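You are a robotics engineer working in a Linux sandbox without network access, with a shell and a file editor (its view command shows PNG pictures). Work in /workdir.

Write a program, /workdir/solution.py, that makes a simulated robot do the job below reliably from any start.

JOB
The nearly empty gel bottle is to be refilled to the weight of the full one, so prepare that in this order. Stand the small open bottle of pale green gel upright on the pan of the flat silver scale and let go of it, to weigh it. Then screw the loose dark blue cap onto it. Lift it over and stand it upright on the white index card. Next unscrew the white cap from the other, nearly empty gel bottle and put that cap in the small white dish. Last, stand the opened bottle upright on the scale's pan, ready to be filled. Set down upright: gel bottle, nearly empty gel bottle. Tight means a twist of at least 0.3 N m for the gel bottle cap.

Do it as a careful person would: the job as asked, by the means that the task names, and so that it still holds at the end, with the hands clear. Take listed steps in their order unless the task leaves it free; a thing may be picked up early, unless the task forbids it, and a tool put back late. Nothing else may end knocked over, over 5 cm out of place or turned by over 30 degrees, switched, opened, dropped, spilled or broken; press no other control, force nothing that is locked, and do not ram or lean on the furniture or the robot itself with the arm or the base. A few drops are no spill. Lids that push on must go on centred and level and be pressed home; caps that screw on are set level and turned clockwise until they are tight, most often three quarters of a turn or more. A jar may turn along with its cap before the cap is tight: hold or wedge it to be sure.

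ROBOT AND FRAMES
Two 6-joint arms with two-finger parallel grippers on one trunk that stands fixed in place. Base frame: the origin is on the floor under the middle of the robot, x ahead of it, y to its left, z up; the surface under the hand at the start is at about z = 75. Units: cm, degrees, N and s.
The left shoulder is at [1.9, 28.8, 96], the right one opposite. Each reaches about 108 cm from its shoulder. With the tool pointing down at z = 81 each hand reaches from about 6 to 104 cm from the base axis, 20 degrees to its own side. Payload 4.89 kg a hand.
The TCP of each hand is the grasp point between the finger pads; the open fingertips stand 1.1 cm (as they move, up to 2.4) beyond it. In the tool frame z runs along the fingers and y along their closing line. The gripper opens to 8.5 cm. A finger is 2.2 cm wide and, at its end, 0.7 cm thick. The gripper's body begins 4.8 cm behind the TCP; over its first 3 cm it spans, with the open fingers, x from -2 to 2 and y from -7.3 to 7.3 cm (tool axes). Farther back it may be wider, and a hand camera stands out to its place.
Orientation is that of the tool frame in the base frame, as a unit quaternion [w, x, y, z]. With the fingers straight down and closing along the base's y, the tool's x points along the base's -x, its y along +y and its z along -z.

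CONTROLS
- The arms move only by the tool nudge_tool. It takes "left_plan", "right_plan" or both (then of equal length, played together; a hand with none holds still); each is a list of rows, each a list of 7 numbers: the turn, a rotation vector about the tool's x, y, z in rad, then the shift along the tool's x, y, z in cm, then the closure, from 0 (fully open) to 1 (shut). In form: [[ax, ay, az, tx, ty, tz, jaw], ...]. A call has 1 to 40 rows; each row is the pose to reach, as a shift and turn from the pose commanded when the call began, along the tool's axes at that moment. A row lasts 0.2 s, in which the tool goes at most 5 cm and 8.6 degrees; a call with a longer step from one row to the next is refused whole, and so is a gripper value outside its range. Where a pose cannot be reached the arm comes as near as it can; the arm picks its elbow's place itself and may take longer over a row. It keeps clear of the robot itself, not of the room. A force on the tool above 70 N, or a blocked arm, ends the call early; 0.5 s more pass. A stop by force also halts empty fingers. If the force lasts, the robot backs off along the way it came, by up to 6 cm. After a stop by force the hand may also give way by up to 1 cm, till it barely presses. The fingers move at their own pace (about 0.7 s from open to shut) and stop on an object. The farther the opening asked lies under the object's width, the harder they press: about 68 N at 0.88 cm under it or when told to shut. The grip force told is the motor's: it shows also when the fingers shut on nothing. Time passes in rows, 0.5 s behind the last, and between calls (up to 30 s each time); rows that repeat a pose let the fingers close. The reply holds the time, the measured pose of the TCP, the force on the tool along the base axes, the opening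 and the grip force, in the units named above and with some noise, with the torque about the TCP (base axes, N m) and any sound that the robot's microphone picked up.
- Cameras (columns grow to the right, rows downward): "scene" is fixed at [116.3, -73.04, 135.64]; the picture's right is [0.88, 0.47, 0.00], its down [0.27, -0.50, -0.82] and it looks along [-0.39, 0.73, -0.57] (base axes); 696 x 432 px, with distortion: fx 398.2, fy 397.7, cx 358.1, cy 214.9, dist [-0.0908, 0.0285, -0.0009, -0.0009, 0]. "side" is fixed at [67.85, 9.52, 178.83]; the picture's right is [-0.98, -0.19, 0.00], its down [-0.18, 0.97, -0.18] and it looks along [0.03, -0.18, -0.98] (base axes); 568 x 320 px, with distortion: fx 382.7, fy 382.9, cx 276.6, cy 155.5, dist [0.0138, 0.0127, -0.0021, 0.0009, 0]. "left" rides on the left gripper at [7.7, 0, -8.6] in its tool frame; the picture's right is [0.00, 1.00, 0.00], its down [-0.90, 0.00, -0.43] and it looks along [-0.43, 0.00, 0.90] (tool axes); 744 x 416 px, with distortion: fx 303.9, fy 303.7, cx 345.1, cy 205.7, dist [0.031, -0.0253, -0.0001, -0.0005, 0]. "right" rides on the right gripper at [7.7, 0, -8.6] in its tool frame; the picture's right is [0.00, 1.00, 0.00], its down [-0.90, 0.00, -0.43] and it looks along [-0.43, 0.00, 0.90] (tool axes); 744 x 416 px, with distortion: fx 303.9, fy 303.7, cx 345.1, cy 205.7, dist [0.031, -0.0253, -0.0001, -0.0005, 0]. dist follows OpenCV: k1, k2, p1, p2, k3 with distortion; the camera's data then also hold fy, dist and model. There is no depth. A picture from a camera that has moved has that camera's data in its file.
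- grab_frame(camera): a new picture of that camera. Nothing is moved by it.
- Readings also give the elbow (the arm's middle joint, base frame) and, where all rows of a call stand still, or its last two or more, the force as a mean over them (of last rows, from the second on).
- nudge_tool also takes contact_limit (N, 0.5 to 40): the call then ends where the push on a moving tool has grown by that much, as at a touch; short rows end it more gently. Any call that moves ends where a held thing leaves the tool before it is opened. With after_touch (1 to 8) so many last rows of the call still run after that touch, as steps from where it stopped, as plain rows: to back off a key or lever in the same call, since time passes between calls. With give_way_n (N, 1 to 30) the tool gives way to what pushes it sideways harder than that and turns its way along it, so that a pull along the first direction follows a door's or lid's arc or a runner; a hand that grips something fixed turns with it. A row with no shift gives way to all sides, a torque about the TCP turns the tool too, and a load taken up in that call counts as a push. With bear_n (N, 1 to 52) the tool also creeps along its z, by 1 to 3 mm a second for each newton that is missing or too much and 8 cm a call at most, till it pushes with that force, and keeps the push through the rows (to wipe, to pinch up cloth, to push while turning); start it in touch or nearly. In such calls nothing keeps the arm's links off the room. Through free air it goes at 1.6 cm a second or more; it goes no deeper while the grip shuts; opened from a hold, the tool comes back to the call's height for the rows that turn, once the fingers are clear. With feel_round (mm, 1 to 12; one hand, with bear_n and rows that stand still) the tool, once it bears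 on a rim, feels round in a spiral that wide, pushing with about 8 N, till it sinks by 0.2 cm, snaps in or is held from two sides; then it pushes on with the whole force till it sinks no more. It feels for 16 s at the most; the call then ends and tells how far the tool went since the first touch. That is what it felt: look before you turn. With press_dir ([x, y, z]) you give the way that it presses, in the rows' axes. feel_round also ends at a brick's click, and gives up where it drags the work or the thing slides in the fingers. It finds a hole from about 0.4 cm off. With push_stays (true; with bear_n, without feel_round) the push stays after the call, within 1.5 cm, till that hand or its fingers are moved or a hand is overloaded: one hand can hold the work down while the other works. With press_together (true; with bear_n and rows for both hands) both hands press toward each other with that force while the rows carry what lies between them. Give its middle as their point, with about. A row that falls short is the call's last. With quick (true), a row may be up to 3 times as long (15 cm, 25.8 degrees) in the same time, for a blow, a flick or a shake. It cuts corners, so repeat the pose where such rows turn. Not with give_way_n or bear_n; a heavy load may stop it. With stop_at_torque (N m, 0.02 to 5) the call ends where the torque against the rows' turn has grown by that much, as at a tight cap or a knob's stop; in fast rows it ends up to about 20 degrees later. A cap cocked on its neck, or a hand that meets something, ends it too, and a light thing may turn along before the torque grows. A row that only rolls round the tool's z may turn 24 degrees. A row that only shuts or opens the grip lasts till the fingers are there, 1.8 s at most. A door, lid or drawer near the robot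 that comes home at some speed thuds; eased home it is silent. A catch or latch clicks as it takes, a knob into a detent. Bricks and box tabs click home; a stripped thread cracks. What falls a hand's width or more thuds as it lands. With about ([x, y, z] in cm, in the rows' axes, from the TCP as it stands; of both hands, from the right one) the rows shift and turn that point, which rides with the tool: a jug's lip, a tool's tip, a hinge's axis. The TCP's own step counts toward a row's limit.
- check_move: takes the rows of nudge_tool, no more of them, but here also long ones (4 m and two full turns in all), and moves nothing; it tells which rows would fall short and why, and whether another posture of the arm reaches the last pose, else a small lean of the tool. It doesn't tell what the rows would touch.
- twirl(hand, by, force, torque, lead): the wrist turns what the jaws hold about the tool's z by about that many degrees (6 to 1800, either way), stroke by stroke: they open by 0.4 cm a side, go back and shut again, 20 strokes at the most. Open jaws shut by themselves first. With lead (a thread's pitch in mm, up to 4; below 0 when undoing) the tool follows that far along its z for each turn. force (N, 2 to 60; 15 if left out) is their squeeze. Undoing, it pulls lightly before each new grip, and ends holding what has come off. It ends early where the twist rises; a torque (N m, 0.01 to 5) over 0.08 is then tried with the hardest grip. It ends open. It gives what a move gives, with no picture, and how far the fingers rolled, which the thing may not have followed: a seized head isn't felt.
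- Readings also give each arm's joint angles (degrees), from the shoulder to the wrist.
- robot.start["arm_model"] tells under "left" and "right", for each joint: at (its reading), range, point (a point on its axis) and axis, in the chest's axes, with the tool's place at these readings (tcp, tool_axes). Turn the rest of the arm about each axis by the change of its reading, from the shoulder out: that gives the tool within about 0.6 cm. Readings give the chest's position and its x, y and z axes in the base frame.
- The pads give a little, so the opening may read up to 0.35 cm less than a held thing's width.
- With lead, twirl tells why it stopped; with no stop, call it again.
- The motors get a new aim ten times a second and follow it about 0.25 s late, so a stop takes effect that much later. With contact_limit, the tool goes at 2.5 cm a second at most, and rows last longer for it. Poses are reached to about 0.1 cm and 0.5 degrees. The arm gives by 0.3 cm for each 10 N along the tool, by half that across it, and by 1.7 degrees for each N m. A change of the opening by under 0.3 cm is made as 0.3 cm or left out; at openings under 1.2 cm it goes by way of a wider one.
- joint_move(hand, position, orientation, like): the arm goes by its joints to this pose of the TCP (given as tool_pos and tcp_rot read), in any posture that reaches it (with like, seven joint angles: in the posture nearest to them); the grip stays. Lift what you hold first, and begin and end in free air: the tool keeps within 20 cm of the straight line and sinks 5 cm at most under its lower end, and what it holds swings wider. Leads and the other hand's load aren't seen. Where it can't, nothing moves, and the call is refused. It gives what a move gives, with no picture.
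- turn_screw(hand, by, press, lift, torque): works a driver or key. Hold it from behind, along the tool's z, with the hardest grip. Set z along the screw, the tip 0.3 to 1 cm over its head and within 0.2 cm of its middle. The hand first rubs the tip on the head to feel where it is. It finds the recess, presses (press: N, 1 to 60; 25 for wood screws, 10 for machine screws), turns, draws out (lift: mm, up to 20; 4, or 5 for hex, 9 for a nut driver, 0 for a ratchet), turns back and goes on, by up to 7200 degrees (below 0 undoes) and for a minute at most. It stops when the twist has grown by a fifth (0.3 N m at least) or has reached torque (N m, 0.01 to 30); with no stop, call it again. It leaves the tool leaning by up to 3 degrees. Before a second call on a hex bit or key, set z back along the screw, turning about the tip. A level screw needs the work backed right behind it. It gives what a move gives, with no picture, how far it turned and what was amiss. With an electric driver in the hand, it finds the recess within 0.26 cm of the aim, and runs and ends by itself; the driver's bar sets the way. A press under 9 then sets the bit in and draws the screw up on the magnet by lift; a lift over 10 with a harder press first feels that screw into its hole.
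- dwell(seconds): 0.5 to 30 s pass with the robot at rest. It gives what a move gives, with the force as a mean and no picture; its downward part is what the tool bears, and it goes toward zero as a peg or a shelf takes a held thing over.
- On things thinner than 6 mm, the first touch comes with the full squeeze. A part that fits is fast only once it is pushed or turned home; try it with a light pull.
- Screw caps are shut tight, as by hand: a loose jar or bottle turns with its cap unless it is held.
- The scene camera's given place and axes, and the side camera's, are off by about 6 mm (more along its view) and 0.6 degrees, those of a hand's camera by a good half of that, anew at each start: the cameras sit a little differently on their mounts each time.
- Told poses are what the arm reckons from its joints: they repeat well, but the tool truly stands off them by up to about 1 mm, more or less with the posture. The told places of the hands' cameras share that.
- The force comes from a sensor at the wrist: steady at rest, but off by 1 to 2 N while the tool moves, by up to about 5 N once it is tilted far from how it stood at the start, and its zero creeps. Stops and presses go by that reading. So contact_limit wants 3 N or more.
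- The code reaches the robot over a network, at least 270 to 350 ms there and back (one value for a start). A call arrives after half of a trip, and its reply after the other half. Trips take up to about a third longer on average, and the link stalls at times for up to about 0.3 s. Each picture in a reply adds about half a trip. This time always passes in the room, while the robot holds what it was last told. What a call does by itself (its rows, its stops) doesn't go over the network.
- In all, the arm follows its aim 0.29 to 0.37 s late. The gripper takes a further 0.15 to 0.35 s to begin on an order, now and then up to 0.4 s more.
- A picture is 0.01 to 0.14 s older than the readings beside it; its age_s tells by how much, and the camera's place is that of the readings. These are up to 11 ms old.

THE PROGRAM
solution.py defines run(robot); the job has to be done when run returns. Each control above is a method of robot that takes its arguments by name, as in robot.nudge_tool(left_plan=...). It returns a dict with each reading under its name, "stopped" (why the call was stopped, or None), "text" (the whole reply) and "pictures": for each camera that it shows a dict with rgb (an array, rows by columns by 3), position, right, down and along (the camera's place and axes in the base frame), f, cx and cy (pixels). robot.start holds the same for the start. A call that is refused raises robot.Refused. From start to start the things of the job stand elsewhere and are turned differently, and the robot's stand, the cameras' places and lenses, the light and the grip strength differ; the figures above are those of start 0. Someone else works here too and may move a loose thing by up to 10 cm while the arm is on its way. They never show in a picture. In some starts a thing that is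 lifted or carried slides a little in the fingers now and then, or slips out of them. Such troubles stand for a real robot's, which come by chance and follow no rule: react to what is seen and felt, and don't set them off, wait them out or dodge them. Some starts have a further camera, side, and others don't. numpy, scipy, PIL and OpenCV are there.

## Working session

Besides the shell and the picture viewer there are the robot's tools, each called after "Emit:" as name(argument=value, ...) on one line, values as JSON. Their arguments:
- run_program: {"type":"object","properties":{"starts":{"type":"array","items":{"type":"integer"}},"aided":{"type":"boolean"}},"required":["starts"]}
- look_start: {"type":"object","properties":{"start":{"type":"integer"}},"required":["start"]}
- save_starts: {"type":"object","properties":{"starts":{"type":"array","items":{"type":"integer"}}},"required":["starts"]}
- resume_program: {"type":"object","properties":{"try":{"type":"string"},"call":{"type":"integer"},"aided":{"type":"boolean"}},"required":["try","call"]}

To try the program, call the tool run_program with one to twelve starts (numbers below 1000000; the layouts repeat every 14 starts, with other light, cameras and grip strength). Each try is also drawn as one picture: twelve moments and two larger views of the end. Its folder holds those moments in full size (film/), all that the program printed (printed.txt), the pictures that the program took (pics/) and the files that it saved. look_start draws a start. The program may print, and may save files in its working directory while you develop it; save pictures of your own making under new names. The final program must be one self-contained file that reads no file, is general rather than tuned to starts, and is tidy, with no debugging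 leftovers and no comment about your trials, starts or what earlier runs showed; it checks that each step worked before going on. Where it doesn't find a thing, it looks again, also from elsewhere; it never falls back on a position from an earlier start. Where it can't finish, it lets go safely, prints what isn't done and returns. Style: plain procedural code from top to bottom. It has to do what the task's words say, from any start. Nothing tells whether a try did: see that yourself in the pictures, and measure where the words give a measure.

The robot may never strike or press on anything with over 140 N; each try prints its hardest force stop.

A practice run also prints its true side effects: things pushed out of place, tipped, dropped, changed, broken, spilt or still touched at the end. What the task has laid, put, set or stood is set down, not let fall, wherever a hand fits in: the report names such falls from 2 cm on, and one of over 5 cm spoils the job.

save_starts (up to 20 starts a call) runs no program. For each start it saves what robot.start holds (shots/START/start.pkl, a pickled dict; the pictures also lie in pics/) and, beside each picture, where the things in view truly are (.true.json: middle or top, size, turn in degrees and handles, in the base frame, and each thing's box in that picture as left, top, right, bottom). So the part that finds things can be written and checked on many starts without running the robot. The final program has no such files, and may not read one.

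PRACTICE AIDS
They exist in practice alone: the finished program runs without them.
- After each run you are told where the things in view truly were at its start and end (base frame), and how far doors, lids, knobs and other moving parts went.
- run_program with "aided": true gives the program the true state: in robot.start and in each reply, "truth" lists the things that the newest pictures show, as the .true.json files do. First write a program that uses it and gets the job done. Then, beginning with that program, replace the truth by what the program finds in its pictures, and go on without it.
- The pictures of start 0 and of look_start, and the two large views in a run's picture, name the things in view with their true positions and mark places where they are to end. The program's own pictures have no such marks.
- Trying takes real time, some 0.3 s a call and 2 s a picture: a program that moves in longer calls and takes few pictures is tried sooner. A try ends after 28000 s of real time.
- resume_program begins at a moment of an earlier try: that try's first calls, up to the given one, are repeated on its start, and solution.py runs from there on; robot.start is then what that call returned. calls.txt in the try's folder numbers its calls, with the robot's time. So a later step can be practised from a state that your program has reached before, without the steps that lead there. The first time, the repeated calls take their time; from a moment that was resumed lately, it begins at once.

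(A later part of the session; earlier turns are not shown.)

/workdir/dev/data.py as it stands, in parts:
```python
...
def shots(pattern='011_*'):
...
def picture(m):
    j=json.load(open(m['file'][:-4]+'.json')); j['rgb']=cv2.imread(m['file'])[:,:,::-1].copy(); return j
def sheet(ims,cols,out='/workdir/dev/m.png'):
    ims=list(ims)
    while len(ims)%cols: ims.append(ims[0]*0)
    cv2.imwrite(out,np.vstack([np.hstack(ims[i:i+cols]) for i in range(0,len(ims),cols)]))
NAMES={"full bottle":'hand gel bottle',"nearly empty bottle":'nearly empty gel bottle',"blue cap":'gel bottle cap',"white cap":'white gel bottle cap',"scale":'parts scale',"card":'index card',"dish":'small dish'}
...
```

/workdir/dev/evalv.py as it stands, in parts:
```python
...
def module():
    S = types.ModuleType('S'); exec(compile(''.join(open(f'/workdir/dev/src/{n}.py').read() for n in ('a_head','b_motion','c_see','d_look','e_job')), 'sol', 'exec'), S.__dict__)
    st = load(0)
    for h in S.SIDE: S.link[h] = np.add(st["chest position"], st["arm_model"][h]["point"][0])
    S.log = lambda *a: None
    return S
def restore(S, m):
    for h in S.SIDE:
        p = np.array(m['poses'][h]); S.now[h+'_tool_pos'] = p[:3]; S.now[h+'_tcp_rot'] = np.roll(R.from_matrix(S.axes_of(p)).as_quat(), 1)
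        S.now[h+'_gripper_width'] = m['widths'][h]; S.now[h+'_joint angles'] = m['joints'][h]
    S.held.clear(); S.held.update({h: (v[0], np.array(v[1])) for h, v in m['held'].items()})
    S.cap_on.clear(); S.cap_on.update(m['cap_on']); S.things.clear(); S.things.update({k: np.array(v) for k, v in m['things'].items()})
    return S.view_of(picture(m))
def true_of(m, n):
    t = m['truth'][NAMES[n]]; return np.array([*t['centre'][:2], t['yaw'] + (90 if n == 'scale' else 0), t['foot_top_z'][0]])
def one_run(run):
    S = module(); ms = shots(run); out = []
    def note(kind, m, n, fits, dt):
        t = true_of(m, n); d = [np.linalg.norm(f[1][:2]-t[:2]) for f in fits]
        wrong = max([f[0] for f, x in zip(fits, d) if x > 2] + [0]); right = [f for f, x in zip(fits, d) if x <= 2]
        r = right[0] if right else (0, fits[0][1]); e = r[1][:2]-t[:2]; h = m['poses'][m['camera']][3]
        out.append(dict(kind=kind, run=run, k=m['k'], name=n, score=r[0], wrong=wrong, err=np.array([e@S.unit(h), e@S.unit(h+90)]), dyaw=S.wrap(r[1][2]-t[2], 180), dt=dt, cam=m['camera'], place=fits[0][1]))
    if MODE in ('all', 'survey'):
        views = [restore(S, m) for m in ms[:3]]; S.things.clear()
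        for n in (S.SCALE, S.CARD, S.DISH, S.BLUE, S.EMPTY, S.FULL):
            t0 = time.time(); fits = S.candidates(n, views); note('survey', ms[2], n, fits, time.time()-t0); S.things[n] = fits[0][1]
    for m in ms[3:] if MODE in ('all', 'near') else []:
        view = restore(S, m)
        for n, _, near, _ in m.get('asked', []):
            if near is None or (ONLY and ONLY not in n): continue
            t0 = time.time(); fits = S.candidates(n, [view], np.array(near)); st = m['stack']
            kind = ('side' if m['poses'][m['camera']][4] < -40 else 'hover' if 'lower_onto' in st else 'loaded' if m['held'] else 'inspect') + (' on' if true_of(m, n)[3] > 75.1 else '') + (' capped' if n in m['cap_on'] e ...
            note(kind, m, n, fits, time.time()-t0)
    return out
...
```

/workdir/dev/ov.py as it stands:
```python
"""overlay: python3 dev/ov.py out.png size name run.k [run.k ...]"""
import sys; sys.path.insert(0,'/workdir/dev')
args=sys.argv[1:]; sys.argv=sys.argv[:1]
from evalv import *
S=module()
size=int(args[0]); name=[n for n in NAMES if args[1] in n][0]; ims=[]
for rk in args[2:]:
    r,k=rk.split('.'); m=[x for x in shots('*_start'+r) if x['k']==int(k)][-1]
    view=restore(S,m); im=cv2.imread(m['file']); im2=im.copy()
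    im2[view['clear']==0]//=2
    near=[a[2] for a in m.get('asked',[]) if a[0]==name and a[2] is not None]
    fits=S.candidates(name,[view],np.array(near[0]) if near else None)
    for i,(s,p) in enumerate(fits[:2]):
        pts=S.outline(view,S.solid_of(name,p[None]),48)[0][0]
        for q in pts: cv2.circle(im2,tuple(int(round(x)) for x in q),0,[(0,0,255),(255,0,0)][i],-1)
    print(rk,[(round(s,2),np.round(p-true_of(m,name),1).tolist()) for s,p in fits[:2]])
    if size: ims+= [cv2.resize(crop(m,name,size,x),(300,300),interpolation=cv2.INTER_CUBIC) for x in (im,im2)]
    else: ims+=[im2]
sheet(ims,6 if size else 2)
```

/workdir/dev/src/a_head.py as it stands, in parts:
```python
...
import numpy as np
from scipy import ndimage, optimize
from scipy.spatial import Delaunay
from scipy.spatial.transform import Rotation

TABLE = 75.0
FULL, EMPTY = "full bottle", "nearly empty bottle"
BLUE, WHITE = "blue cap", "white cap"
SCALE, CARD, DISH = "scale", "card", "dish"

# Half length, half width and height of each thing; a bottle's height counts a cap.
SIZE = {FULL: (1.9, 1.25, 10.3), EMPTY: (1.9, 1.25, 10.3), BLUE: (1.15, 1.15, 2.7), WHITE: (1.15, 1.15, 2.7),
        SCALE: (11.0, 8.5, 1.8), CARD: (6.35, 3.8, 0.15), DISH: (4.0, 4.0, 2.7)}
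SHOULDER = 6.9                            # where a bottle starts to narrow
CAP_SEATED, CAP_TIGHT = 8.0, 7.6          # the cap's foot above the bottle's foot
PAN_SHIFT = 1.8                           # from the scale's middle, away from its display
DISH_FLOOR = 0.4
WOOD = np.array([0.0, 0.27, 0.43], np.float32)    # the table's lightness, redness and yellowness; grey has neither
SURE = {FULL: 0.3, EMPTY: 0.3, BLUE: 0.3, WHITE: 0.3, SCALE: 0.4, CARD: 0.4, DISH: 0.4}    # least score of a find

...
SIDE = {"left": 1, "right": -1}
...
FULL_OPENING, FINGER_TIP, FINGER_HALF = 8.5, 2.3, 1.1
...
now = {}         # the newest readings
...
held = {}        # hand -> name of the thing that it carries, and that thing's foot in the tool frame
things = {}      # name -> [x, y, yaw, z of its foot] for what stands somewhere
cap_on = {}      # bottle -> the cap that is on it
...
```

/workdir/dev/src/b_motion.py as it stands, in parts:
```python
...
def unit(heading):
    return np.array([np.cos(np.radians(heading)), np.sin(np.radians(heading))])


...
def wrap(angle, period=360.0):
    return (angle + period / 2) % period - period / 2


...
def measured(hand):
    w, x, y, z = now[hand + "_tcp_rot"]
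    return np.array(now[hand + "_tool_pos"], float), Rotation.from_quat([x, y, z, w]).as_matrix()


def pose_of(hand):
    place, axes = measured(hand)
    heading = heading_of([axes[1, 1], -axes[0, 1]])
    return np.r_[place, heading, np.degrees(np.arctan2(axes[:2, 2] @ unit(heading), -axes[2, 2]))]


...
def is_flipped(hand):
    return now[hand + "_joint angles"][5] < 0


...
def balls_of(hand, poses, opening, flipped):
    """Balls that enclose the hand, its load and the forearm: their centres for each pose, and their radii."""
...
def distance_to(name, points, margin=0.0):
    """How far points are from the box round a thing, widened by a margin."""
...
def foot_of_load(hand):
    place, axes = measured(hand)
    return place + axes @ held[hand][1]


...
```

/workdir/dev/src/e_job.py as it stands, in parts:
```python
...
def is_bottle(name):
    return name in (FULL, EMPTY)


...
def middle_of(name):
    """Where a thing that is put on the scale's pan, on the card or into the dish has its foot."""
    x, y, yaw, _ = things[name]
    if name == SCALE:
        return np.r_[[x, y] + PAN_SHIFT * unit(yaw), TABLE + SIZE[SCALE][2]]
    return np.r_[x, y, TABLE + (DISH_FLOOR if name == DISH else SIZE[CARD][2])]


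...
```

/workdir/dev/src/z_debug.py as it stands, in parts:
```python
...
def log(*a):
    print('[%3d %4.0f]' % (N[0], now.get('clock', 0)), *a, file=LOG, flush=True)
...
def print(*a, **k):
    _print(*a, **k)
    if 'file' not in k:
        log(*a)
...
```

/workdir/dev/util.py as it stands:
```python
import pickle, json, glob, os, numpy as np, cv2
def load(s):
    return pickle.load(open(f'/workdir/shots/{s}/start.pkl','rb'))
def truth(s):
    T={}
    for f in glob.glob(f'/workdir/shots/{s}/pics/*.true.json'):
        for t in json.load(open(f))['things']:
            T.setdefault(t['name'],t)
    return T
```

```bash
cd /workdir && export OMP_NUM_THREADS=1 OPENBLAS_NUM_THREADS=1 && cp dev/src/c_see.py dev/c_see_v1.py && cat > dev/src/c_see.py <<'EOF'
# ---------------------------------------------------------------- seeing

def ramp(values, low, high):
    return np.clip((values - low) / (high - low), 0, 1)


def grid_of(*axes):
    return np.stack(np.meshgrid(*axes), -1).reshape(-1, len(axes)).astype(float)


def project(view, points):
    """The pixels and depths of points in a view."""
    local = (points - view["position"]) @ np.array([view["right"], view["down"], view["along"]]).T
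    depth = np.maximum(local[..., 2:], 1.0)
    flat = np.clip(local[..., :2] / depth, -4, 4)
    square = np.minimum((flat ** 2).sum(-1, keepdims=True), 2.2)
    bent = flat * (1 + view["dist"][0] * square + view["dist"][1] * square ** 2)
    return (bent * view["f"] + [view["cx"], view["cy"]]).astype(np.float32), depth[..., 0]


def sample(image, pixels):
    """An image's values at rows of pixels; zero outside the picture."""
    return cv2.remap(image, pixels.astype(np.float32), None, cv2.INTER_LINEAR)


def paint(mask, view, corners, value):
    pixels, depth = project(view, corners)
    if depth.mean() > 3:
        cv2.fillConvexPoly(mask, cv2.convexHull(pixels.round().astype(np.int32)), value)


def ring(length, width, height, roundness=1.0):
    """Points round a level ellipse; with less roundness it tends to a rectangle."""
    spokes = unit(np.arange(24) * 15 + 7.5).T
    return np.c_[np.sign(spokes) * np.abs(spokes) ** roundness * [length, width], np.full(len(spokes), height)]


def rings_of(name, grown=0.0):
    """A thing's shape as rings round its axis, from the bottom up."""
    length, width, height = np.add(SIZE[name], (grown, grown, 0))
    if is_bottle(name):
        radius, top = (SIZE[BLUE][0], height) if name in cap_on else (0.8, SHOULDER + 1.2)
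        return [ring(length - 0.1, width - 0.05, 0.1, 0.8), ring(length, width, SHOULDER, 0.8),
                ring(radius + grown, radius + grown, top + 2 * grown)]
    if name in (SCALE, CARD):
        return [ring(length, width, height, 0.2 if name == SCALE else 0.0)]
    taper = 1.3 if name == DISH else 0.0
    return [ring(length - taper, width - taper, 0), ring(length, width, height - 0.1)]


def placed(rings, places):
    """The points of rings for each of many places [x, y, yaw, z]."""
    x, y, z = np.concatenate(rings).T
    cos, sin = unit(places[:, 2:3])
    return np.stack([cos * x - sin * y, sin * x + cos * y, 0 * cos + z], -1) + places[:, None, [0, 1, 3]]


def solids_of_hand(hand, own):
    """The corners of solids that enclose a gripper and its load, and the arm if it is not the camera's own."""
    place, axes = measured(hand)
    inner = now[hand + "_gripper_width"] / 2 - 0.3
    tip = FINGER_TIP + 0.3 - 1.2 * (inner / 4) ** 2
    pad = [(x, y, z) for x in (-1.4, 1.4) for y, z in ((inner, tip), (inner + 1.3, tip), (inner, -3), (inner + 2.5, -3))]
    knuckle = [(x, y, z) for x in (-2.2, 2.2) for y, z in ((inner + 0.4, -1.5), (inner + 2.6, -1.5), (1, -6), (8, -6))]
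    solids = [place + np.multiply(part, [1, side, 1]) @ axes.T for part in (pad, knuckle) for side in (1, -1)]
    if hand in held:
        solids.append(placed(rings_of(held[hand][0], 0.4), np.insert(foot_of_load(hand), 2, pose_of(hand)[3])[None])[0])
    if not own:
        centres, radii = balls_of(hand, pose_of(hand)[None], 2 * inner, is_flipped(hand))
        solids += [centre + 1.3 * radius * np.r_[np.eye(3), -np.eye(3)] for centre, radius in zip(centres[0], radii)]
    return solids


def view_of(picture, camera_hand):
    """Adds to a picture its colours, as lightness, redness and yellowness, and where no hand is in the way.

    The wooden table top serves as the reference for brightness and colour cast.
    """
    red, green, blue = np.log(cv2.GaussianBlur(picture["rgb"].astype(np.float32), (0, 0), 0.9) + 6).transpose(2, 0, 1)
    colours = np.dstack([green, red - green, green - blue])
    wood = (colours[..., 1] > 0.15) & (colours[..., 2] > 0.3)
    if wood.any():
        colours += WOOD - np.median(colours[wood], 0)
    view = dict(picture, colours=colours, clear=np.ones(green.shape, np.float32))
    for hand in SIDE:
        for corners in solids_of_hand(hand, hand == camera_hand):
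            paint(view["clear"], view, corners, 0)
    return view


def mask_for(name, view):
    """The part of a view that the other things do not explain; of those that may bear the thing, only the rim is out."""
    mask = view["clear"].copy()
    for other in things.keys() - {name}:
        free = np.ones_like(mask)
        paint(free, view, placed(rings_of(other, 0.8 if other in BEARERS else 0.2), things[other][None])[0], 0)
        if other in BEARERS and name not in BEARERS and not (other == DISH and is_bottle(name)):
            paint(free, view, placed(rings_of(other, -0.8)[-1:], things[other][None])[0], 1)
        mask *= free
    return mask


def outline(view, solids, count, band):
    """Evenly spread pixels round the silhouettes of solids, and from each a step of so many cm outward."""
    pixels, depth = project(view, solids)
    directions = unit(np.arange(0, 360, 15) + 4).astype(np.float32)
    corners = np.take_along_axis(pixels, (pixels @ directions).argmax(1)[..., None], 1)
    edges = np.roll(corners, -1, 1) - corners
    lengths = np.linalg.norm(edges, axis=-1) + 1e-4
    ends = lengths.cumsum(1)
    along = (np.arange(count) + 0.5) / count * ends[:, -1:]
    edge = np.arange(len(solids))[:, None], (along[..., None] > ends[:, None]).sum(-1)
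    tangents = edges[edge] / lengths[edge][..., None]
    points = corners[edge] + edges[edge] - tangents * (ends[edge] - along)[..., None]
    return points, tangents[..., ::-1] * [1, -1] * np.maximum(band * view["f"] / depth.mean(1), 1.5)[:, None, None]


def likeness(name, colours):
    """How well colours fit a thing, from 0 to 1."""
    light, red, yellow = np.moveaxis(colours, -1, 0)
    if name == BLUE:
        return ramp(yellow, 0.0, -0.2) * ramp(light, 0.1, -0.1)
    if is_bottle(name):
        return ramp(red, 0.24, 0.1) * ramp(light, -1.2, -0.8)
    darkest = {SCALE: -0.5, DISH: -0.3, CARD: 0.0, WHITE: -0.1}[name]
    return ramp(np.hypot(red, 0.6 * yellow), 0.27, 0.14) * ramp(light, darkest - 0.3, darkest)


def contrast(name, inner, rim, outer):
    """How much the colours across an outline speak for a thing's edge, from 0 to 1."""
    weights = np.array([3.0, 7.0, 4.0], np.float32)
    step = np.linalg.norm((inner - outer) * weights, axis=-1)
    if is_bottle(name):
        line = np.linalg.norm((rim - outer) * weights, axis=-1)
        greener = outer[..., 1] - np.minimum(inner[..., 1], rim[..., 1])
        return 0.5 * ramp(np.maximum(step, line), 0.1, 0.8) + 0.5 * ramp(greener, 0.01, 0.09)
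    if name == WHITE:
        return ramp(inner[..., 0] - outer[..., 0], 0.02, 0.25) * (0.3 + 0.7 * likeness(name, inner))
    return ramp(step, 0.1, 1.6) * (0.3 + 0.7 * likeness(name, inner))


def match(name, places, views, masks, band, count):
    """How well the views show a thing at each of the places: by its edge, taken so many cm wide, and its colour.

    The white cap is known by its bright top alone, as its side hardly shows in the dish.
    """
    solids = placed(rings_of(name)[-1 if name == WHITE else 0:], places)
    edge, seen, colour, filled = np.zeros((4, len(solids)))
    for view, mask in zip(views, masks):
        points, outward = outline(view, solids, count, band)
        clear = sample(mask, points - outward) * sample(mask, points + outward)
        across = [sample(view["colours"], points + shift * outward) for shift in (-1, 0, 1)]
        edge += (contrast(name, *across) * clear).mean(1)
        seen += clear.mean(1)
        middle = points.mean(1, keepdims=True)
        inside = middle + (points - middle) * np.resize([0.25, 0.55, 0.8], count)[:, None]
        clear = sample(mask, inside)
        colour += (likeness(name, sample(view["colours"], inside)) * clear).mean(1)
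        filled += clear.mean(1)
    least = 0.5 if len(views) == 1 else 1.0
    score = edge / np.maximum(seen, least) * (0.3 + 0.7 * colour / np.maximum(filled, least))
    if name in cap_on:
        return np.sqrt(score * match(cap_on[name], places + [0, 0, 0, CAP_TIGHT], views, masks, band, count // 2))
    return score


def supported(name, places):
    """The places, with the height on which the thing would stand at each."""
    places = np.c_[places[:, :3], np.full(len(places), TABLE)]
    for other in things.keys() & set(BEARERS) if name not in BEARERS else ():
        places[distance_to(other, places * [1, 1, 0, 0]) == 0, 3] = middle_of(other)[2]
    return places


def refine(name, place, views, masks):
    """The best fit near a rough place, and its score."""
    length, width, _ = SIZE[name]
    for step, band in ((0.4, 0.4), (0.2, 0.25), (0.1, 0.18)):
        shifts = step * np.arange(-2, 3)
        turns = [0] if length == width else step * np.arange(-3, 4) * (75 if is_bottle(name) else 10)
        places = supported(name, place + grid_of(shifts, shifts, turns, [0]))
        scores = match(name, places, views, masks, band, 48)
        place = places[np.argmax(scores)]
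    return scores.max(), place


def candidates(name, views, masks, near):
    """The best fits of a thing to the views, with their scores: within 13 cm of near, or anywhere in reach."""
    length, width, _ = SIZE[name]
    step = 1.0 if name in BEARERS else 0.7
    if near is None:
        places = grid_of(np.arange(40, 112, step), np.arange(-62, 46, step), [0], [0])
    else:
        places = grid_of(*[np.arange(-13, 13.1, step)] * 2, [0], [0])
        places = near + places[np.linalg.norm(places, axis=1) < 13]
    places = supported(name, places)
    cores = placed([ring(0.6 * width, 0.6 * width, points[0, 2])[::3] for points in rings_of(name)], places)
    seen, fitting = np.zeros((2, len(places)))
    for view, mask in zip(views, masks):
        pixels = project(view, cores)[0]
        seen += sample(mask, pixels).mean(1)
        fitting += (sample(mask, pixels) * likeness(name, sample(view["colours"], pixels))).mean(1)
    places = places[np.argsort(-fitting / np.maximum(seen, 0.5))[:1500 if near is None else 400]]
    turns = [0] if length == width else np.arange(0, 180, 60 if is_bottle(name) else 12)
    places = (places[:, None] + grid_of([0], [0], turns, [0])).reshape(-1, 4)
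    scores = match(name, places, views, masks, 0.8 * step, 24)
    fits = []
    for _ in range(4):
        best = places[np.argmax(scores)]
        fits.append(refine(name, best, views, masks))
        scores[np.linalg.norm(places[:, :2] - best[:2], axis=1) < 1.6] = -1
    return fits if near is None else fits + [refine(name, near, views, masks)]


def yaw_of_bottle(name, place, view):
    """The turn at which the dark line round a bottle's shoulder fits best."""
    mask = view["clear"].copy()
    if name in cap_on:
        paint(mask, view, placed(rings_of(cap_on[name], 0.05), place[None] + [0, 0, 0, CAP_TIGHT])[0], 0)
    shifts = np.linspace(-0.24, 0.24, 7)
    places = place + grid_of(shifts, shifts, np.arange(0, 180, 4), [0.4])
    points, outward = outline(view, placed(rings_of(name)[1:2], places), 40, 0.15)
    inner, rim, outer = (sample(view["colours"], points + shift * outward)[..., 0] for shift in (-1, 0, 1))
    clear = sample(mask, points - outward) * sample(mask, points + outward)
    dark = ramp(outer - rim, 0, 0.2) + ramp(np.minimum(inner, outer) - rim, -0.02, 0.08)
    return places[np.argmax((dark * clear).sum(1) / np.maximum(clear.sum(1), 15)), 2]


def locate(name, views, near=None):
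    """The place [x, y, yaw, z] at which the views show a thing, or None. A fit where it was last counts for more."""
    fits = candidates(name, views, [mask_for(name, view) for view in views], near)
    fits = [(score * (1.5 if near is not None and np.linalg.norm(place[:2] - near[:2]) < MOVED else 1), place)
            for score, place in fits if score > SURE[name]]
    if not fits:
        return None
    place = max(fits, key=lambda fit: fit[0])[1]
    if is_bottle(name) and len(views) == 1:
        place[2] = yaw_of_bottle(name, place, views[0])
    place[2] = wrap(place[2], 180)
    return place


def clutter_in(views):
    """The points of the table that no view shows as bare wood and that none of the job's things explains."""
    points = grid_of(np.arange(40, 112, 0.7), np.arange(-62, 46, 0.7), [TABLE])
    seen, wood = np.zeros((2, len(points)), bool)
    for view in views:
        pixels = project(view, points[:, None])[0]
        light, red, yellow = sample(view["colours"], pixels)[:, 0].T
        clear = sample(view["clear"], pixels)[:, 0] > 0.99
        seen |= clear
        wood |= clear & (red > 0.15) & (yellow > 0.15) & (light > -0.7)
    explained = np.min([distance_to(name, points) for name in things], 0) < 1.5
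    return points[seen & ~wood & ~explained]


EOF
python3 - <<'EOF'
import re
p='/workdir/dev/src/a_head.py'; s=open(p).read()
s=s.replace('SCALE, CARD, DISH = "scale", "card", "dish"\n','SCALE, CARD, DISH = BEARERS = "scale", "card", "dish"\n')
s=s.replace('DISH_FLOOR = 0.4\n','DISH_FLOOR = 0.4\nMOVED = 1.5                               # a thing seen this far from its noted place has been moved\n')
open(p,'w').write(s)
p='/workdir/dev/src/b_motion.py'; s=open(p).read()
open(p,'w').write(s)
p='/workdir/dev/evalv.py'; s=open(p).read()
s=s.replace("return S.view_of(picture(m))","return S.view_of(picture(m), m['camera'])\ndef cands(S, n, views, near=None):\n    return sorted(S.candidates(n, views, [S.mask_for(n, v) for v in views], near), key=lambda f: -f[0])")
s=s.replace("for n in (S.SCALE, S.CARD, S.DISH, S.BLUE, S.EMPTY, S.FULL):","for n in (S.SCALE, S.CARD, S.DISH, S.EMPTY, S.FULL, S.BLUE):")
s=s.replace("fits = S.candidates(n, views);","fits = cands(S, n, views);")
s=s.replace("fits = S.candidates(n, [view], np.array(near)); st = m['stack']","fits = cands(S, n, [view], np.array(near)); st = m['stack']\n            if 'bottle' in n:\n                for f in fits[:1]: f[1][2] = S.yaw_of_bottle(n, f[1], view)")
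open(p,'w').write(s)
p='/workdir/dev/ov.py'; s=open(p).read()
s=s.replace("S.candidates(name,[view],","cands(S,name,[view],").replace("S.outline(view,S.solid_of(name,p[None]),48)","S.outline(view,S.placed(S.rings_of(name),p[None]),48,0.1)").replace("im2[view['clear']==0]//=2","im2[S.mask_for(name,view)==0]//=2").replace("round(s,2)","round(float(s),2)")
open(p,'w').write(s)
EOF
sed -i 's/distance_to(other, places \* \[1, 1, 0, 0\])/distance_to(other, places[:, [0, 1, 3]])/' dev/src/c_see.py
time python3 dev/evalv.py all
```

```text
blue cap     hover             n=13 score 0.64/0.72 wrong 0.04/0.07 bad 0 | err  0.10 -0.07 max 0.67 | yaw  0/ 0 | 0.1s worst 17.13 0.64 0.07
blue cap     inspect           n=12 score 0.89/0.96 wrong 0.04/0.06 bad 0 | err  0.14 -0.03 max 0.70 | yaw  0/ 0 | 0.1s worst 25.12 0.89 0.06
blue cap     survey            n=12 score 0.31/0.55 wrong 0.15/0.36 bad 0 | err -0.11 -0.13 max 1.14 | yaw  0/ 0 | 0.6s worst 21.2 0.31 0.21
card         inspect           n=27 score 0.91/1.00 wrong 0.41/0.50 bad 0 | err -0.06 -0.07 max 0.68 | yaw  0/ 1 | 0.4s worst 17.14 1.00 0.50
card         loaded            n=13 score 0.79/0.99 wrong 0.52/0.88 bad 1 | err  0.00  0.00 max 0.57 | yaw  1/ 2 | 0.4s worst 26.16 0.79 0.82
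card         survey            n=12 score 0.72/0.88 wrong 0.35/0.57 bad 0 | err -0.14 -0.05 max 0.92 | yaw  0/ 1 | 3.0s worst 26.2 0.72 0.52
dish         inspect           n=21 score 0.72/0.86 wrong 0.00/0.23 bad 0 | err  0.05 -0.00 max 0.67 | yaw  0/ 0 | 0.1s worst 23.30 0.72 0.23
dish         loaded            n=12 score 0.57/0.84 wrong 0.06/0.33 bad 0 | err -0.03  0.04 max 0.64 | yaw  0/ 0 | 0.1s worst 14.25 0.57 0.33
dish         survey            n=12 score 0.63/0.80 wrong 0.39/0.43 bad 0 | err -0.37 -0.04 max 1.21 | yaw  0/ 0 | 0.5s worst 18.2 0.63 0.42
full bottle  hover             n=25 score 0.76/0.86 wrong 0.14/0.61 bad 0 | err  0.14 -0.01 max 0.82 | yaw  4/46 | 0.4s worst 24.5 0.78 0.61
full bottle  hover capped      n=13 score 0.51/0.60 wrong 0.05/0.14 bad 0 | err -0.02  0.02 max 0.64 | yaw  5/14 | 0.6s worst 23.15 0.56 0.11
full bottle  hover on          n=12 score 0.54/0.66 wrong 0.59/0.72 bad 5 | err  0.37  0.07 max 1.99 | yaw  4/25 | 0.4s worst 25.9 0.54 0.69
full bottle  inspect           n=12 score 0.86/0.93 wrong 0.21/0.47 bad 0 | err  0.04  0.06 max 0.61 | yaw  3/ 9 | 0.4s worst 14.4 0.96 0.47
full bottle  inspect capped    n= 2 score 0.57/0.63 wrong 0.18/0.18 bad 0 | err  0.42  0.20 max 0.64 | yaw  9/16 | 0.6s worst 23.17 0.57 0.17
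full bottle  inspect on        n=12 score 0.66/0.76 wrong 0.32/0.44 bad 0 | err  0.05  0.10 max 0.54 | yaw  4/21 | 0.4s worst 14.7 0.75 0.44
full bottle  inspect on capped n=12 score 0.51/0.62 wrong 0.00/0.15 bad 0 | err  0.27  0.04 max 1.10 | yaw  6/15 | 0.6s worst 23.24 0.56 0.15
full bottle  side              n=12 score 0.84/0.96 wrong 0.00/0.39 bad 0 | err  0.07  0.06 max 0.72 | yaw  2/ 8 | 0.4s worst 17.11 0.93 0.39
full bottle  survey            n=12 score 0.79/0.86 wrong 0.57/0.64 bad 0 | err -0.16 -0.08 max 0.72 | yaw  4/12 | 1.7s worst 22.2 0.82 0.64
empty bottle hover             n=12 score 0.54/0.59 wrong 0.22/0.36 bad 0 | err  0.28 -0.00 max 0.75 | yaw  6/22 | 0.4s worst 26.26 0.55 0.32
empty bottle hover capped      n=24 score 0.77/0.81 wrong 0.23/0.63 bad 0 | err  0.08 -0.04 max 0.64 | yaw  5/84 | 0.5s worst 25.20 0.88 0.63
empty bottle inspect capped    n=12 score 0.85/0.91 wrong 0.20/0.58 bad 0 | err -0.01 -0.06 max 0.60 | yaw  3/12 | 0.5s worst 25.19 0.95 0.58
empty bottle inspect on        n=12 score 0.54/0.63 wrong 0.21/0.32 bad 0 | err  0.17  0.10 max 0.59 | yaw  2/ 6 | 0.4s worst 25.30 0.58 0.30
empty bottle side capped       n=12 score 0.88/0.93 wrong 0.08/0.21 bad 0 | err  0.10  0.11 max 0.72 | yaw  4/22 | 0.5s worst 15.22 0.93 0.21
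empty bottle survey            n=12 score 0.66/0.83 wrong 0.49/0.60 bad 0 | err -0.12 -0.14 max 0.76 | yaw 10/23 | 2.3s worst 24.2 0.73 0.55
scale        inspect           n=37 score 0.56/0.92 wrong 0.46/0.56 bad 0 | err -0.00  0.06 max 0.59 | yaw  0/ 1 | 0.4s worst 23.39 0.56 0.36
scale        loaded            n=24 score 0.42/0.65 wrong 0.59/0.90 bad 6 | err  0.30  0.20 max 2.00 | yaw  1/ 4 | 0.4s worst 23.37 0.42 0.54
scale        survey            n=12 score 0.68/0.77 wrong 0.41/0.51 bad 0 | err -0.22 -0.09 max 1.20 | yaw  0/ 1 | 3.3s worst 21.2 0.72 0.47
white cap    hover             n= 9 score 0.90/0.99 wrong 0.35/0.56 bad 0 | err  0.09  0.08 max 0.51 | yaw  0/ 0 | 0.1s worst 18.24 0.97 0.56
white cap    inspect on        n=12 score 0.98/1.00 wrong 0.40/0.67 bad 0 | err  0.00 -0.01 max 0.51 | yaw  0/ 0 | 0.1s worst 21.28 1.00 0.67
real	2m31.168s
user	4m36.717s
sys	0m11.649s
```

```bash
cd /workdir && export OMP_NUM_THREADS=1 OPENBLAS_NUM_THREADS=1 && python3 - <<'EOF'
import pickle,numpy as np
res=pickle.load(open('/workdir/dev/res.pkl','rb'))
print([ (r['run'][-2:]+'.%d'%r['k'],round(float(r['score']),2),round(float(r['wrong']),2),np.round(r['err'],1).tolist()) for r in res if r['name']=='full bottle' and r['kind']=='hover on'])
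EOF
python3 dev/ov.py 0 full 25.9 21.12 19.9 17.9
```

```text
[('14.9', 0.66, 0.72, [0.5, -0.0]), ('15.9', 0.71, 0.58, [0.1, -0.1]), ('17.9', 0.69, 0.39, [0.3, 0.1]), ('18.9', 0.69, 0.64, [0.3, -0.2]), ('19.9', 0.7, 0.67, [-0.1, -0.1]), ('20.9', 0.64, 0.36, [1.7, 0.1]), ('21.12', 0.57, 0.58, [0.0, 0.1]), ('22.9', 0.69, 0.53, [-0.0, 0.3]), ('23.9', 0.64, 0.68, [0.0, 0.1]), ('24.9', 0.67, 0.41, [-0.2, 0.5]), ('25.9', 0.54, 0.69, [2.0, -0.1]), ('26.9', 0.55, 0.6, [-0.3, 0.1])]
25.9 [(0.69, [-9.9, -1.0, 61.5, 0.0]), (0.54, [1.8, 0.9, -13.5, 0.0])]
21.12 [(0.58, [2.1, 0.0, -11.3, 0.0]), (0.58, [-9.7, -0.1, 86.2, 0.0])]
19.9 [(0.7, [-0.0, -0.1, 4.1, 0.0]), (0.67, [0.7, 0.1, 4.1, 0.0])]
17.9 [(0.69, [0.3, 0.1, -2.3, 0.0]), (0.69, [0.3, 0.1, -2.3, 0.0])]
```

View /workdir/dev/m.png

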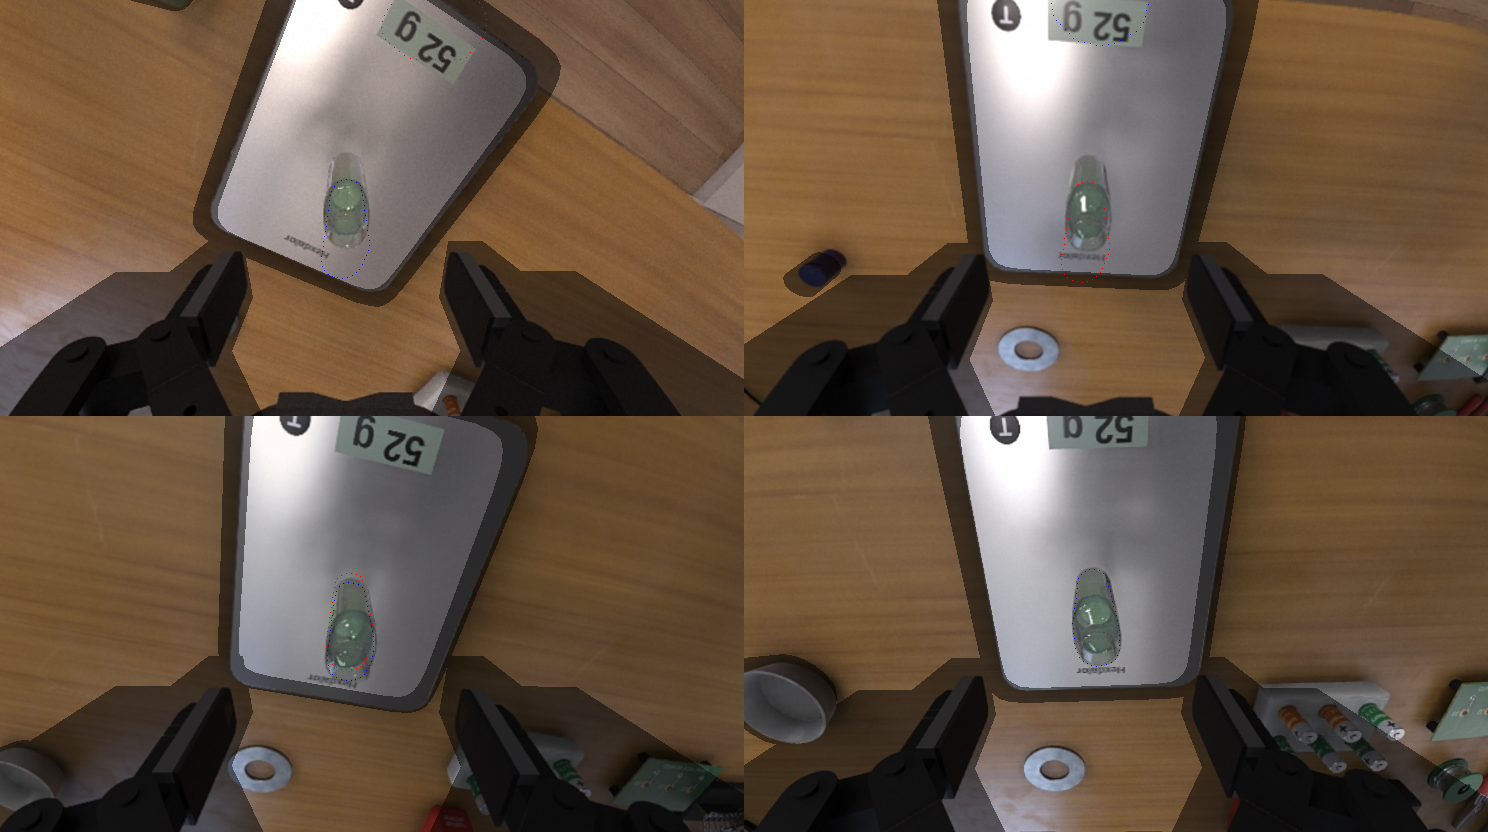

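```bash
cd /workdir && export OMP_NUM_THREADS=1 OPENBLAS_NUM_THREADS=1 && python3 - <<'EOF'
p='/workdir/dev/src/c_see.py'; s=open(p).read()
s=s.replace('''        if other in BEARERS and name not in BEARERS and not (other == DISH and is_bottle(name)):
            paint(free, view, placed(rings_of(other, -0.8)[-1:], things[other][None])[0], 1)
''','''        if other in BEARERS and name not in BEARERS and not (other == DISH and is_bottle(name)):
            top = rings_of(other, -0.8)[-1]
            top[:, 0] = np.maximum(top[:, 0], -PAN_BACK)
            paint(free, view, placed([top], things[other][None])[0], 1)
''')
s=s.replace('''        colour += (likeness(name, sample(view["colours"], inside)) * clear).mean(1)
''','''        colours = sample(view["colours"], inside)
        fitting = likeness(name, colours)
        if is_bottle(name):
            fitting = ramp(np.median(across[2][..., 1], 1, keepdims=True) - colours[..., 1], T0, T1) * ramp(colours[..., 0], -1.2, -0.8)
        colour += (fitting * clear).mean(1)
''')
s=s.replace("0.5 * ramp(np.maximum(step, line), 0.1, 0.8) + 0.5 * ramp(greener, 0.01, 0.09)","0.5 * ramp(np.maximum(step, line), E0, E1) + 0.5 * ramp(greener, G0, G1)")
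s=s.replace("def ramp(","import os\nT0,T1,E0,E1,G0,G1=eval(os.environ.get('P','0.01,0.07,0.1,0.8,0.01,0.09'))\ndef ramp(",1)
open(p,'w').write(s)
p='/workdir/dev/src/a_head.py'; s=open(p).read()
s=s.replace("PAN_SHIFT = 1.8                           # from the scale's middle, away from its display\n","PAN_SHIFT = 1.8                           # from the scale's middle, away from its display\nPAN_BACK = 6.0                            # from the scale's middle to its display\n")
open(p,'w').write(s)
EOF
for P in 0.01,0.07,0.1,0.8,0.01,0.09 0.01,0.06,0.06,0.45,0.005,0.05; do echo $P; P=$P python3 dev/evalv.py near bottle | cut -c1-160; done
```

```text
0.01,0.07,0.1,0.8,0.01,0.09
full bottle  hover             n=25 score 0.78/0.89 wrong 0.14/0.62 bad 0 | err  0.16  0.01 max 0.82 | yaw  5/46 | 0.4s worst 24.5 0.78 0.62
full bottle  hover capped      n=13 score 0.52/0.60 wrong 0.04/0.14 bad 0 | err -0.02  0.02 max 0.64 | yaw  6/14 | 0.6s worst 23.15 0.58 0.11
full bottle  hover on          n=12 score 0.47/0.62 wrong 0.44/0.55 bad 0 | err  0.14  0.05 max 0.51 | yaw  3/16 | 0.4s worst 21.12 0.47 0.45
full bottle  inspect           n=12 score 0.88/0.95 wrong 0.11/0.49 bad 0 | err  0.05  0.05 max 0.61 | yaw  2/ 9 | 0.4s worst 14.4 0.96 0.49
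full bottle  inspect capped    n= 2 score 0.58/0.64 wrong 0.17/0.19 bad 0 | err  0.51  0.32 max 0.90 | yaw  8/14 | 0.6s worst 23.17 0.58 0.16
full bottle  inspect on        n=12 score 0.61/0.73 wrong 0.06/0.38 bad 0 | err  0.09  0.10 max 0.51 | yaw  4/21 | 0.4s worst 22.7 0.72 0.38
full bottle  inspect on capped n=12 score 0.45/0.54 wrong 0.00/0.25 bad 0 | err  0.31  0.03 max 0.87 | yaw  6/12 | 0.6s worst 15.17 0.55 0.25
full bottle  side              n=12 score 0.84/0.95 wrong 0.24/0.39 bad 0 | err  0.07  0.04 max 0.82 | yaw  2/ 8 | 0.4s worst 17.11 0.94 0.39
empty bottle hover             n=12 score 0.54/0.64 wrong 0.15/0.31 bad 0 | err  0.29  0.01 max 0.89 | yaw  5/14 | 0.4s worst 22.28 0.59 0.31
empty bottle hover capped      n=24 score 0.79/0.82 wrong 0.19/0.42 bad 0 | err  0.08 -0.05 max 0.72 | yaw  5/84 | 0.6s worst 20.21 0.79 0.42
empty bottle inspect capped    n=12 score 0.85/0.91 wrong 0.17/0.26 bad 0 | err -0.01 -0.06 max 0.60 | yaw  3/ 8 | 0.6s worst 19.19 0.94 0.26
empty bottle inspect on        n=12 score 0.42/0.52 wrong 0.04/0.30 bad 0 | err  0.14  0.08 max 0.54 | yaw  2/ 7 | 0.4s worst 22.30 0.53 0.30
empty bottle side capped       n=12 score 0.88/0.94 wrong 0.08/0.20 bad 0 | err  0.11  0.10 max 0.72 | yaw  6/26 | 0.6s worst 15.22 0.93 0.20
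0.01,0.06,0.06,0.45,0.005,0.05
full bottle  hover             n=25 score 0.89/0.95 wrong 0.26/0.74 bad 0 | err  0.18 -0.01 max 0.75 | yaw  5/78 | 0.4s worst 24.5 0.91 0.74
full bottle  hover capped      n=13 score 0.55/0.64 wrong 0.07/0.16 bad 0 | err -0.05  0.02 max 0.64 | yaw  3/13 | 0.6s worst 23.15 0.61 0.13
full bottle  hover on          n=12 score 0.64/0.77 wrong 0.38/0.76 bad 0 | err  0.22  0.05 max 0.67 | yaw  2/12 | 0.4s worst 22.9 0.79 0.76
full bottle  inspect           n=12 score 0.94/0.98 wrong 0.33/0.55 bad 0 | err  0.09  0.07 max 0.70 | yaw  2/ 9 | 0.4s worst 14.4 0.99 0.55
full bottle  inspect capped    n= 2 score 0.61/0.66 wrong 0.19/0.21 bad 0 | err  0.42  0.20 max 0.64 | yaw 11/20 | 0.5s worst 23.17 0.61 0.17
full bottle  inspect on        n=12 score 0.74/0.82 wrong 0.14/0.69 bad 0 | err  0.04  0.08 max 0.58 | yaw  4/13 | 0.4s worst 22.7 0.82 0.69
full bottle  inspect on capped n=12 score 0.48/0.57 wrong 0.00/0.17 bad 0 | err  0.31  0.03 max 0.87 | yaw  7/10 | 0.6s worst 23.24 0.50 0.17
full bottle  side              n=12 score 0.89/0.99 wrong 0.00/0.48 bad 0 | err  0.04  0.06 max 0.74 | yaw  2/ 8 | 0.4s worst 17.11 0.99 0.48
empty bottle hover             n=12 score 0.67/0.77 wrong 0.26/0.39 bad 0 | err  0.27  0.02 max 0.71 | yaw  6/22 | 0.4s worst 24.28 0.71 0.26
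empty bottle hover capped      n=24 score 0.81/0.85 wrong 0.26/0.45 bad 0 | err  0.09 -0.05 max 0.78 | yaw  6/82 | 0.6s worst 26.21 0.82 0.44
empty bottle inspect capped    n=12 score 0.86/0.93 wrong 0.22/0.37 bad 0 | err -0.04 -0.08 max 0.60 | yaw  3/18 | 0.6s worst 19.19 0.97 0.37
empty bottle inspect on        n=12 score 0.55/0.66 wrong 0.10/0.60 bad 0 | err  0.18  0.08 max 0.55 | yaw  2/ 8 | 0.4s worst 22.30 0.65 0.60
empty bottle side capped       n=12 score 0.92/0.97 wrong 0.11/0.27 bad 0 | err  0.10  0.10 max 0.72 | yaw  6/16 | 0.6s worst 15.22 0.97 0.27
```

```bash
cd /workdir && export OMP_NUM_THREADS=1 OPENBLAS_NUM_THREADS=1 && python3 - <<'EOF'
p='/workdir/dev/src/c_see.py'; s=open(p).read()
def rep(a,b,cnt=1):
    global s
    assert a in s,a
    s=s.replace(a,b) if cnt==0 else s.replace(a,b,cnt)
rep("import os\nT0,T1,E0,E1,G0,G1=eval(os.environ.get('P','0.01,0.07,0.1,0.8,0.01,0.09'))\n","")
rep("E0, E1","0.07, 0.55"); rep("G0, G1","0.005, 0.06")
rep('''        colours = sample(view["colours"], inside)
        fitting = likeness(name, colours)
        if is_bottle(name):
            fitting = ramp(np.median(across[2][..., 1], 1, keepdims=True) - colours[..., 1], T0, T1) * ramp(colours[..., 0], -1.2, -0.8)
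        colour += (fitting * clear).mean(1)
''','''        red_around = np.median(across[2][..., 1], 1, keepdims=True)
        colour += (likeness(name, sample(view["colours"], inside), red_around) * clear).mean(1)
''')
rep('''def likeness(name, colours):
    """How well colours fit a thing, from 0 to 1."""''','''def likeness(name, colours, red_around=WOOD[1] - 0.04):
    """How well colours fit a thing, from 0 to 1. A clear bottle is merely greener than what is around it."""''')
rep("return ramp(red, 0.24, 0.1) * ramp(light, -1.2, -0.8)","return ramp(red_around - red, 0.01, 0.06) * ramp(light, -1.2, -0.8)")
rep("[:1500 if near is None else 400]]","[:1500]]")
rep('''    fits = [(score * (1.5 if near is not None and np.linalg.norm(place[:2] - near[:2]) < MOVED else 1), place)
            for score, place in fits if score > SURE[name]]''','''    bonus = 1.5 if name in BEARERS else 1.15
    fits = [(score * (bonus if near is not None and np.linalg.norm(place[:2] - near[:2]) < MOVED else 1), place)
            for score, place in fits if score > SURE[name]]''')
open(p,'w').write(s)

p='/workdir/dev/src/a_head.py'; s=open(p).read()
rep("SURE = {FULL: 0.3, EMPTY: 0.3, BLUE: 0.3, WHITE: 0.3, SCALE: 0.4, CARD: 0.4, DISH: 0.4}","SURE = {FULL: 0.4, EMPTY: 0.4, BLUE: 0.42, WHITE: 0.6, SCALE: 0.38, CARD: 0.55, DISH: 0.45}")
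rep("from scipy import ndimage, optimize\nfrom scipy.spatial import Delaunay\n","from scipy.spatial import Delaunay, cKDTree\n")
open(p,'w').write(s)
EOF
python3 dev/evalv.py all | cut -c1-160 | grep -v "hover\|side"
cat > dev/clut.py <<'EOF'
import sys; sys.path.insert(0,'/workdir/dev'); sys.argv=sys.argv[:1]
from evalv import *
S=module(); ims=[]
for run in sorted({m['run'] for m in shots(os.environ.get('RUNS','011_*'))}):
    ms=shots(run); views=[restore(S,m) for m in ms[:3]]
    S.things.clear(); S.things.update({n:true_of(ms[4],n) for n in NAMES if n!='white cap' and NAMES[n] in ms[4]['truth']})
    c=S.clutter_in(views); im=np.full((300,440,3),255,np.uint8); f=lambda p:(int((46-p[1])*4),int((112-p[0])*4))
    for p in c: cv2.circle(im,f(p),1,(0,0,0),-1)
    for n,p in S.things.items():
        cv2.polylines(im,[np.array([f(q) for q in S.placed(S.rings_of(n)[:1],p[None])[0]])],True,(0,0,255))
    cv2.putText(im,run[-2:],(2,290),0,0.6,(255,0,0),2); ims.append(im)
sheet(ims,4)
EOF
python3 dev/clut.py
```

```text
blue cap     inspect           n=12 score 0.89/0.96 wrong 0.05/0.07 bad 0 | err  0.14 -0.03 max 0.70 | yaw  0/ 0 | 0.1s worst 25.12 0.89 0.06
blue cap     survey            n=12 score 0.31/0.55 wrong 0.15/0.36 bad 0 | err -0.11 -0.13 max 1.14 | yaw  0/ 0 | 0.6s worst 21.2 0.31 0.21
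card         inspect           n=27 score 0.91/1.00 wrong 0.41/0.50 bad 0 | err -0.06 -0.07 max 0.68 | yaw  0/ 1 | 0.5s worst 17.14 1.00 0.50
card         loaded            n=13 score 0.79/0.99 wrong 0.52/0.88 bad 1 | err  0.00  0.00 max 0.57 | yaw  1/ 2 | 0.5s worst 26.16 0.79 0.82
card         survey            n=12 score 0.72/0.88 wrong 0.35/0.57 bad 0 | err -0.14 -0.05 max 0.92 | yaw  0/ 1 | 3.2s worst 26.2 0.72 0.52
dish         inspect           n=21 score 0.72/0.86 wrong 0.00/0.23 bad 0 | err  0.05 -0.00 max 0.67 | yaw  0/ 0 | 0.1s worst 23.30 0.72 0.23
dish         loaded            n=12 score 0.57/0.84 wrong 0.06/0.33 bad 0 | err -0.03  0.04 max 0.64 | yaw  0/ 0 | 0.1s worst 14.25 0.57 0.33
dish         survey            n=12 score 0.63/0.80 wrong 0.39/0.43 bad 0 | err -0.37 -0.04 max 1.21 | yaw  0/ 0 | 0.6s worst 18.2 0.63 0.42
full bottle  inspect           n=12 score 0.93/0.98 wrong 0.26/0.52 bad 0 | err  0.09  0.07 max 0.70 | yaw  2/ 9 | 0.5s worst 14.4 0.98 0.52
full bottle  inspect capped    n= 2 score 0.60/0.65 wrong 0.18/0.20 bad 0 | err  0.42  0.20 max 0.64 | yaw 11/20 | 0.8s worst 23.17 0.60 0.17
full bottle  inspect on        n=12 score 0.72/0.80 wrong 0.11/0.58 bad 0 | err  0.05  0.09 max 0.58 | yaw  4/13 | 0.5s worst 22.7 0.80 0.58
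full bottle  inspect on capped n=12 score 0.48/0.56 wrong 0.00/0.16 bad 0 | err  0.30  0.03 max 0.87 | yaw  7/10 | 0.8s worst 23.24 0.49 0.16
full bottle  survey            n=12 score 0.87/0.93 wrong 0.62/0.70 bad 0 | err -0.14 -0.12 max 0.71 | yaw  6/26 | 1.7s worst 22.2 0.90 0.70
empty bottle inspect capped    n=12 score 0.86/0.93 wrong 0.21/0.34 bad 0 | err -0.03 -0.08 max 0.60 | yaw  3/ 8 | 0.7s worst 19.19 0.96 0.34
empty bottle inspect on        n=12 score 0.52/0.63 wrong 0.08/0.50 bad 0 | err  0.17  0.08 max 0.55 | yaw  2/ 8 | 0.5s worst 22.30 0.64 0.50
empty bottle survey            n=12 score 0.70/0.87 wrong 0.43/0.56 bad 0 | err -0.14 -0.12 max 0.76 | yaw 10/23 | 2.4s worst 24.2 0.78 0.54
scale        inspect           n=37 score 0.56/0.92 wrong 0.46/0.56 bad 0 | err -0.00  0.06 max 0.59 | yaw  0/ 1 | 0.5s worst 23.39 0.56 0.36
scale        loaded            n=24 score 0.42/0.65 wrong 0.59/0.90 bad 6 | err  0.30  0.20 max 2.00 | yaw  1/ 4 | 0.5s worst 23.37 0.42 0.54
scale        survey            n=12 score 0.68/0.77 wrong 0.41/0.51 bad 0 | err -0.22 -0.09 max 1.20 | yaw  0/ 1 | 3.3s worst 21.2 0.72 0.47
white cap    inspect on        n=12 score 0.98/1.00 wrong 0.40/0.67 bad 0 | err  0.00 -0.01 max 0.51 | yaw  0/ 0 | 0.1s worst 21.28 1.00 0.67
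```

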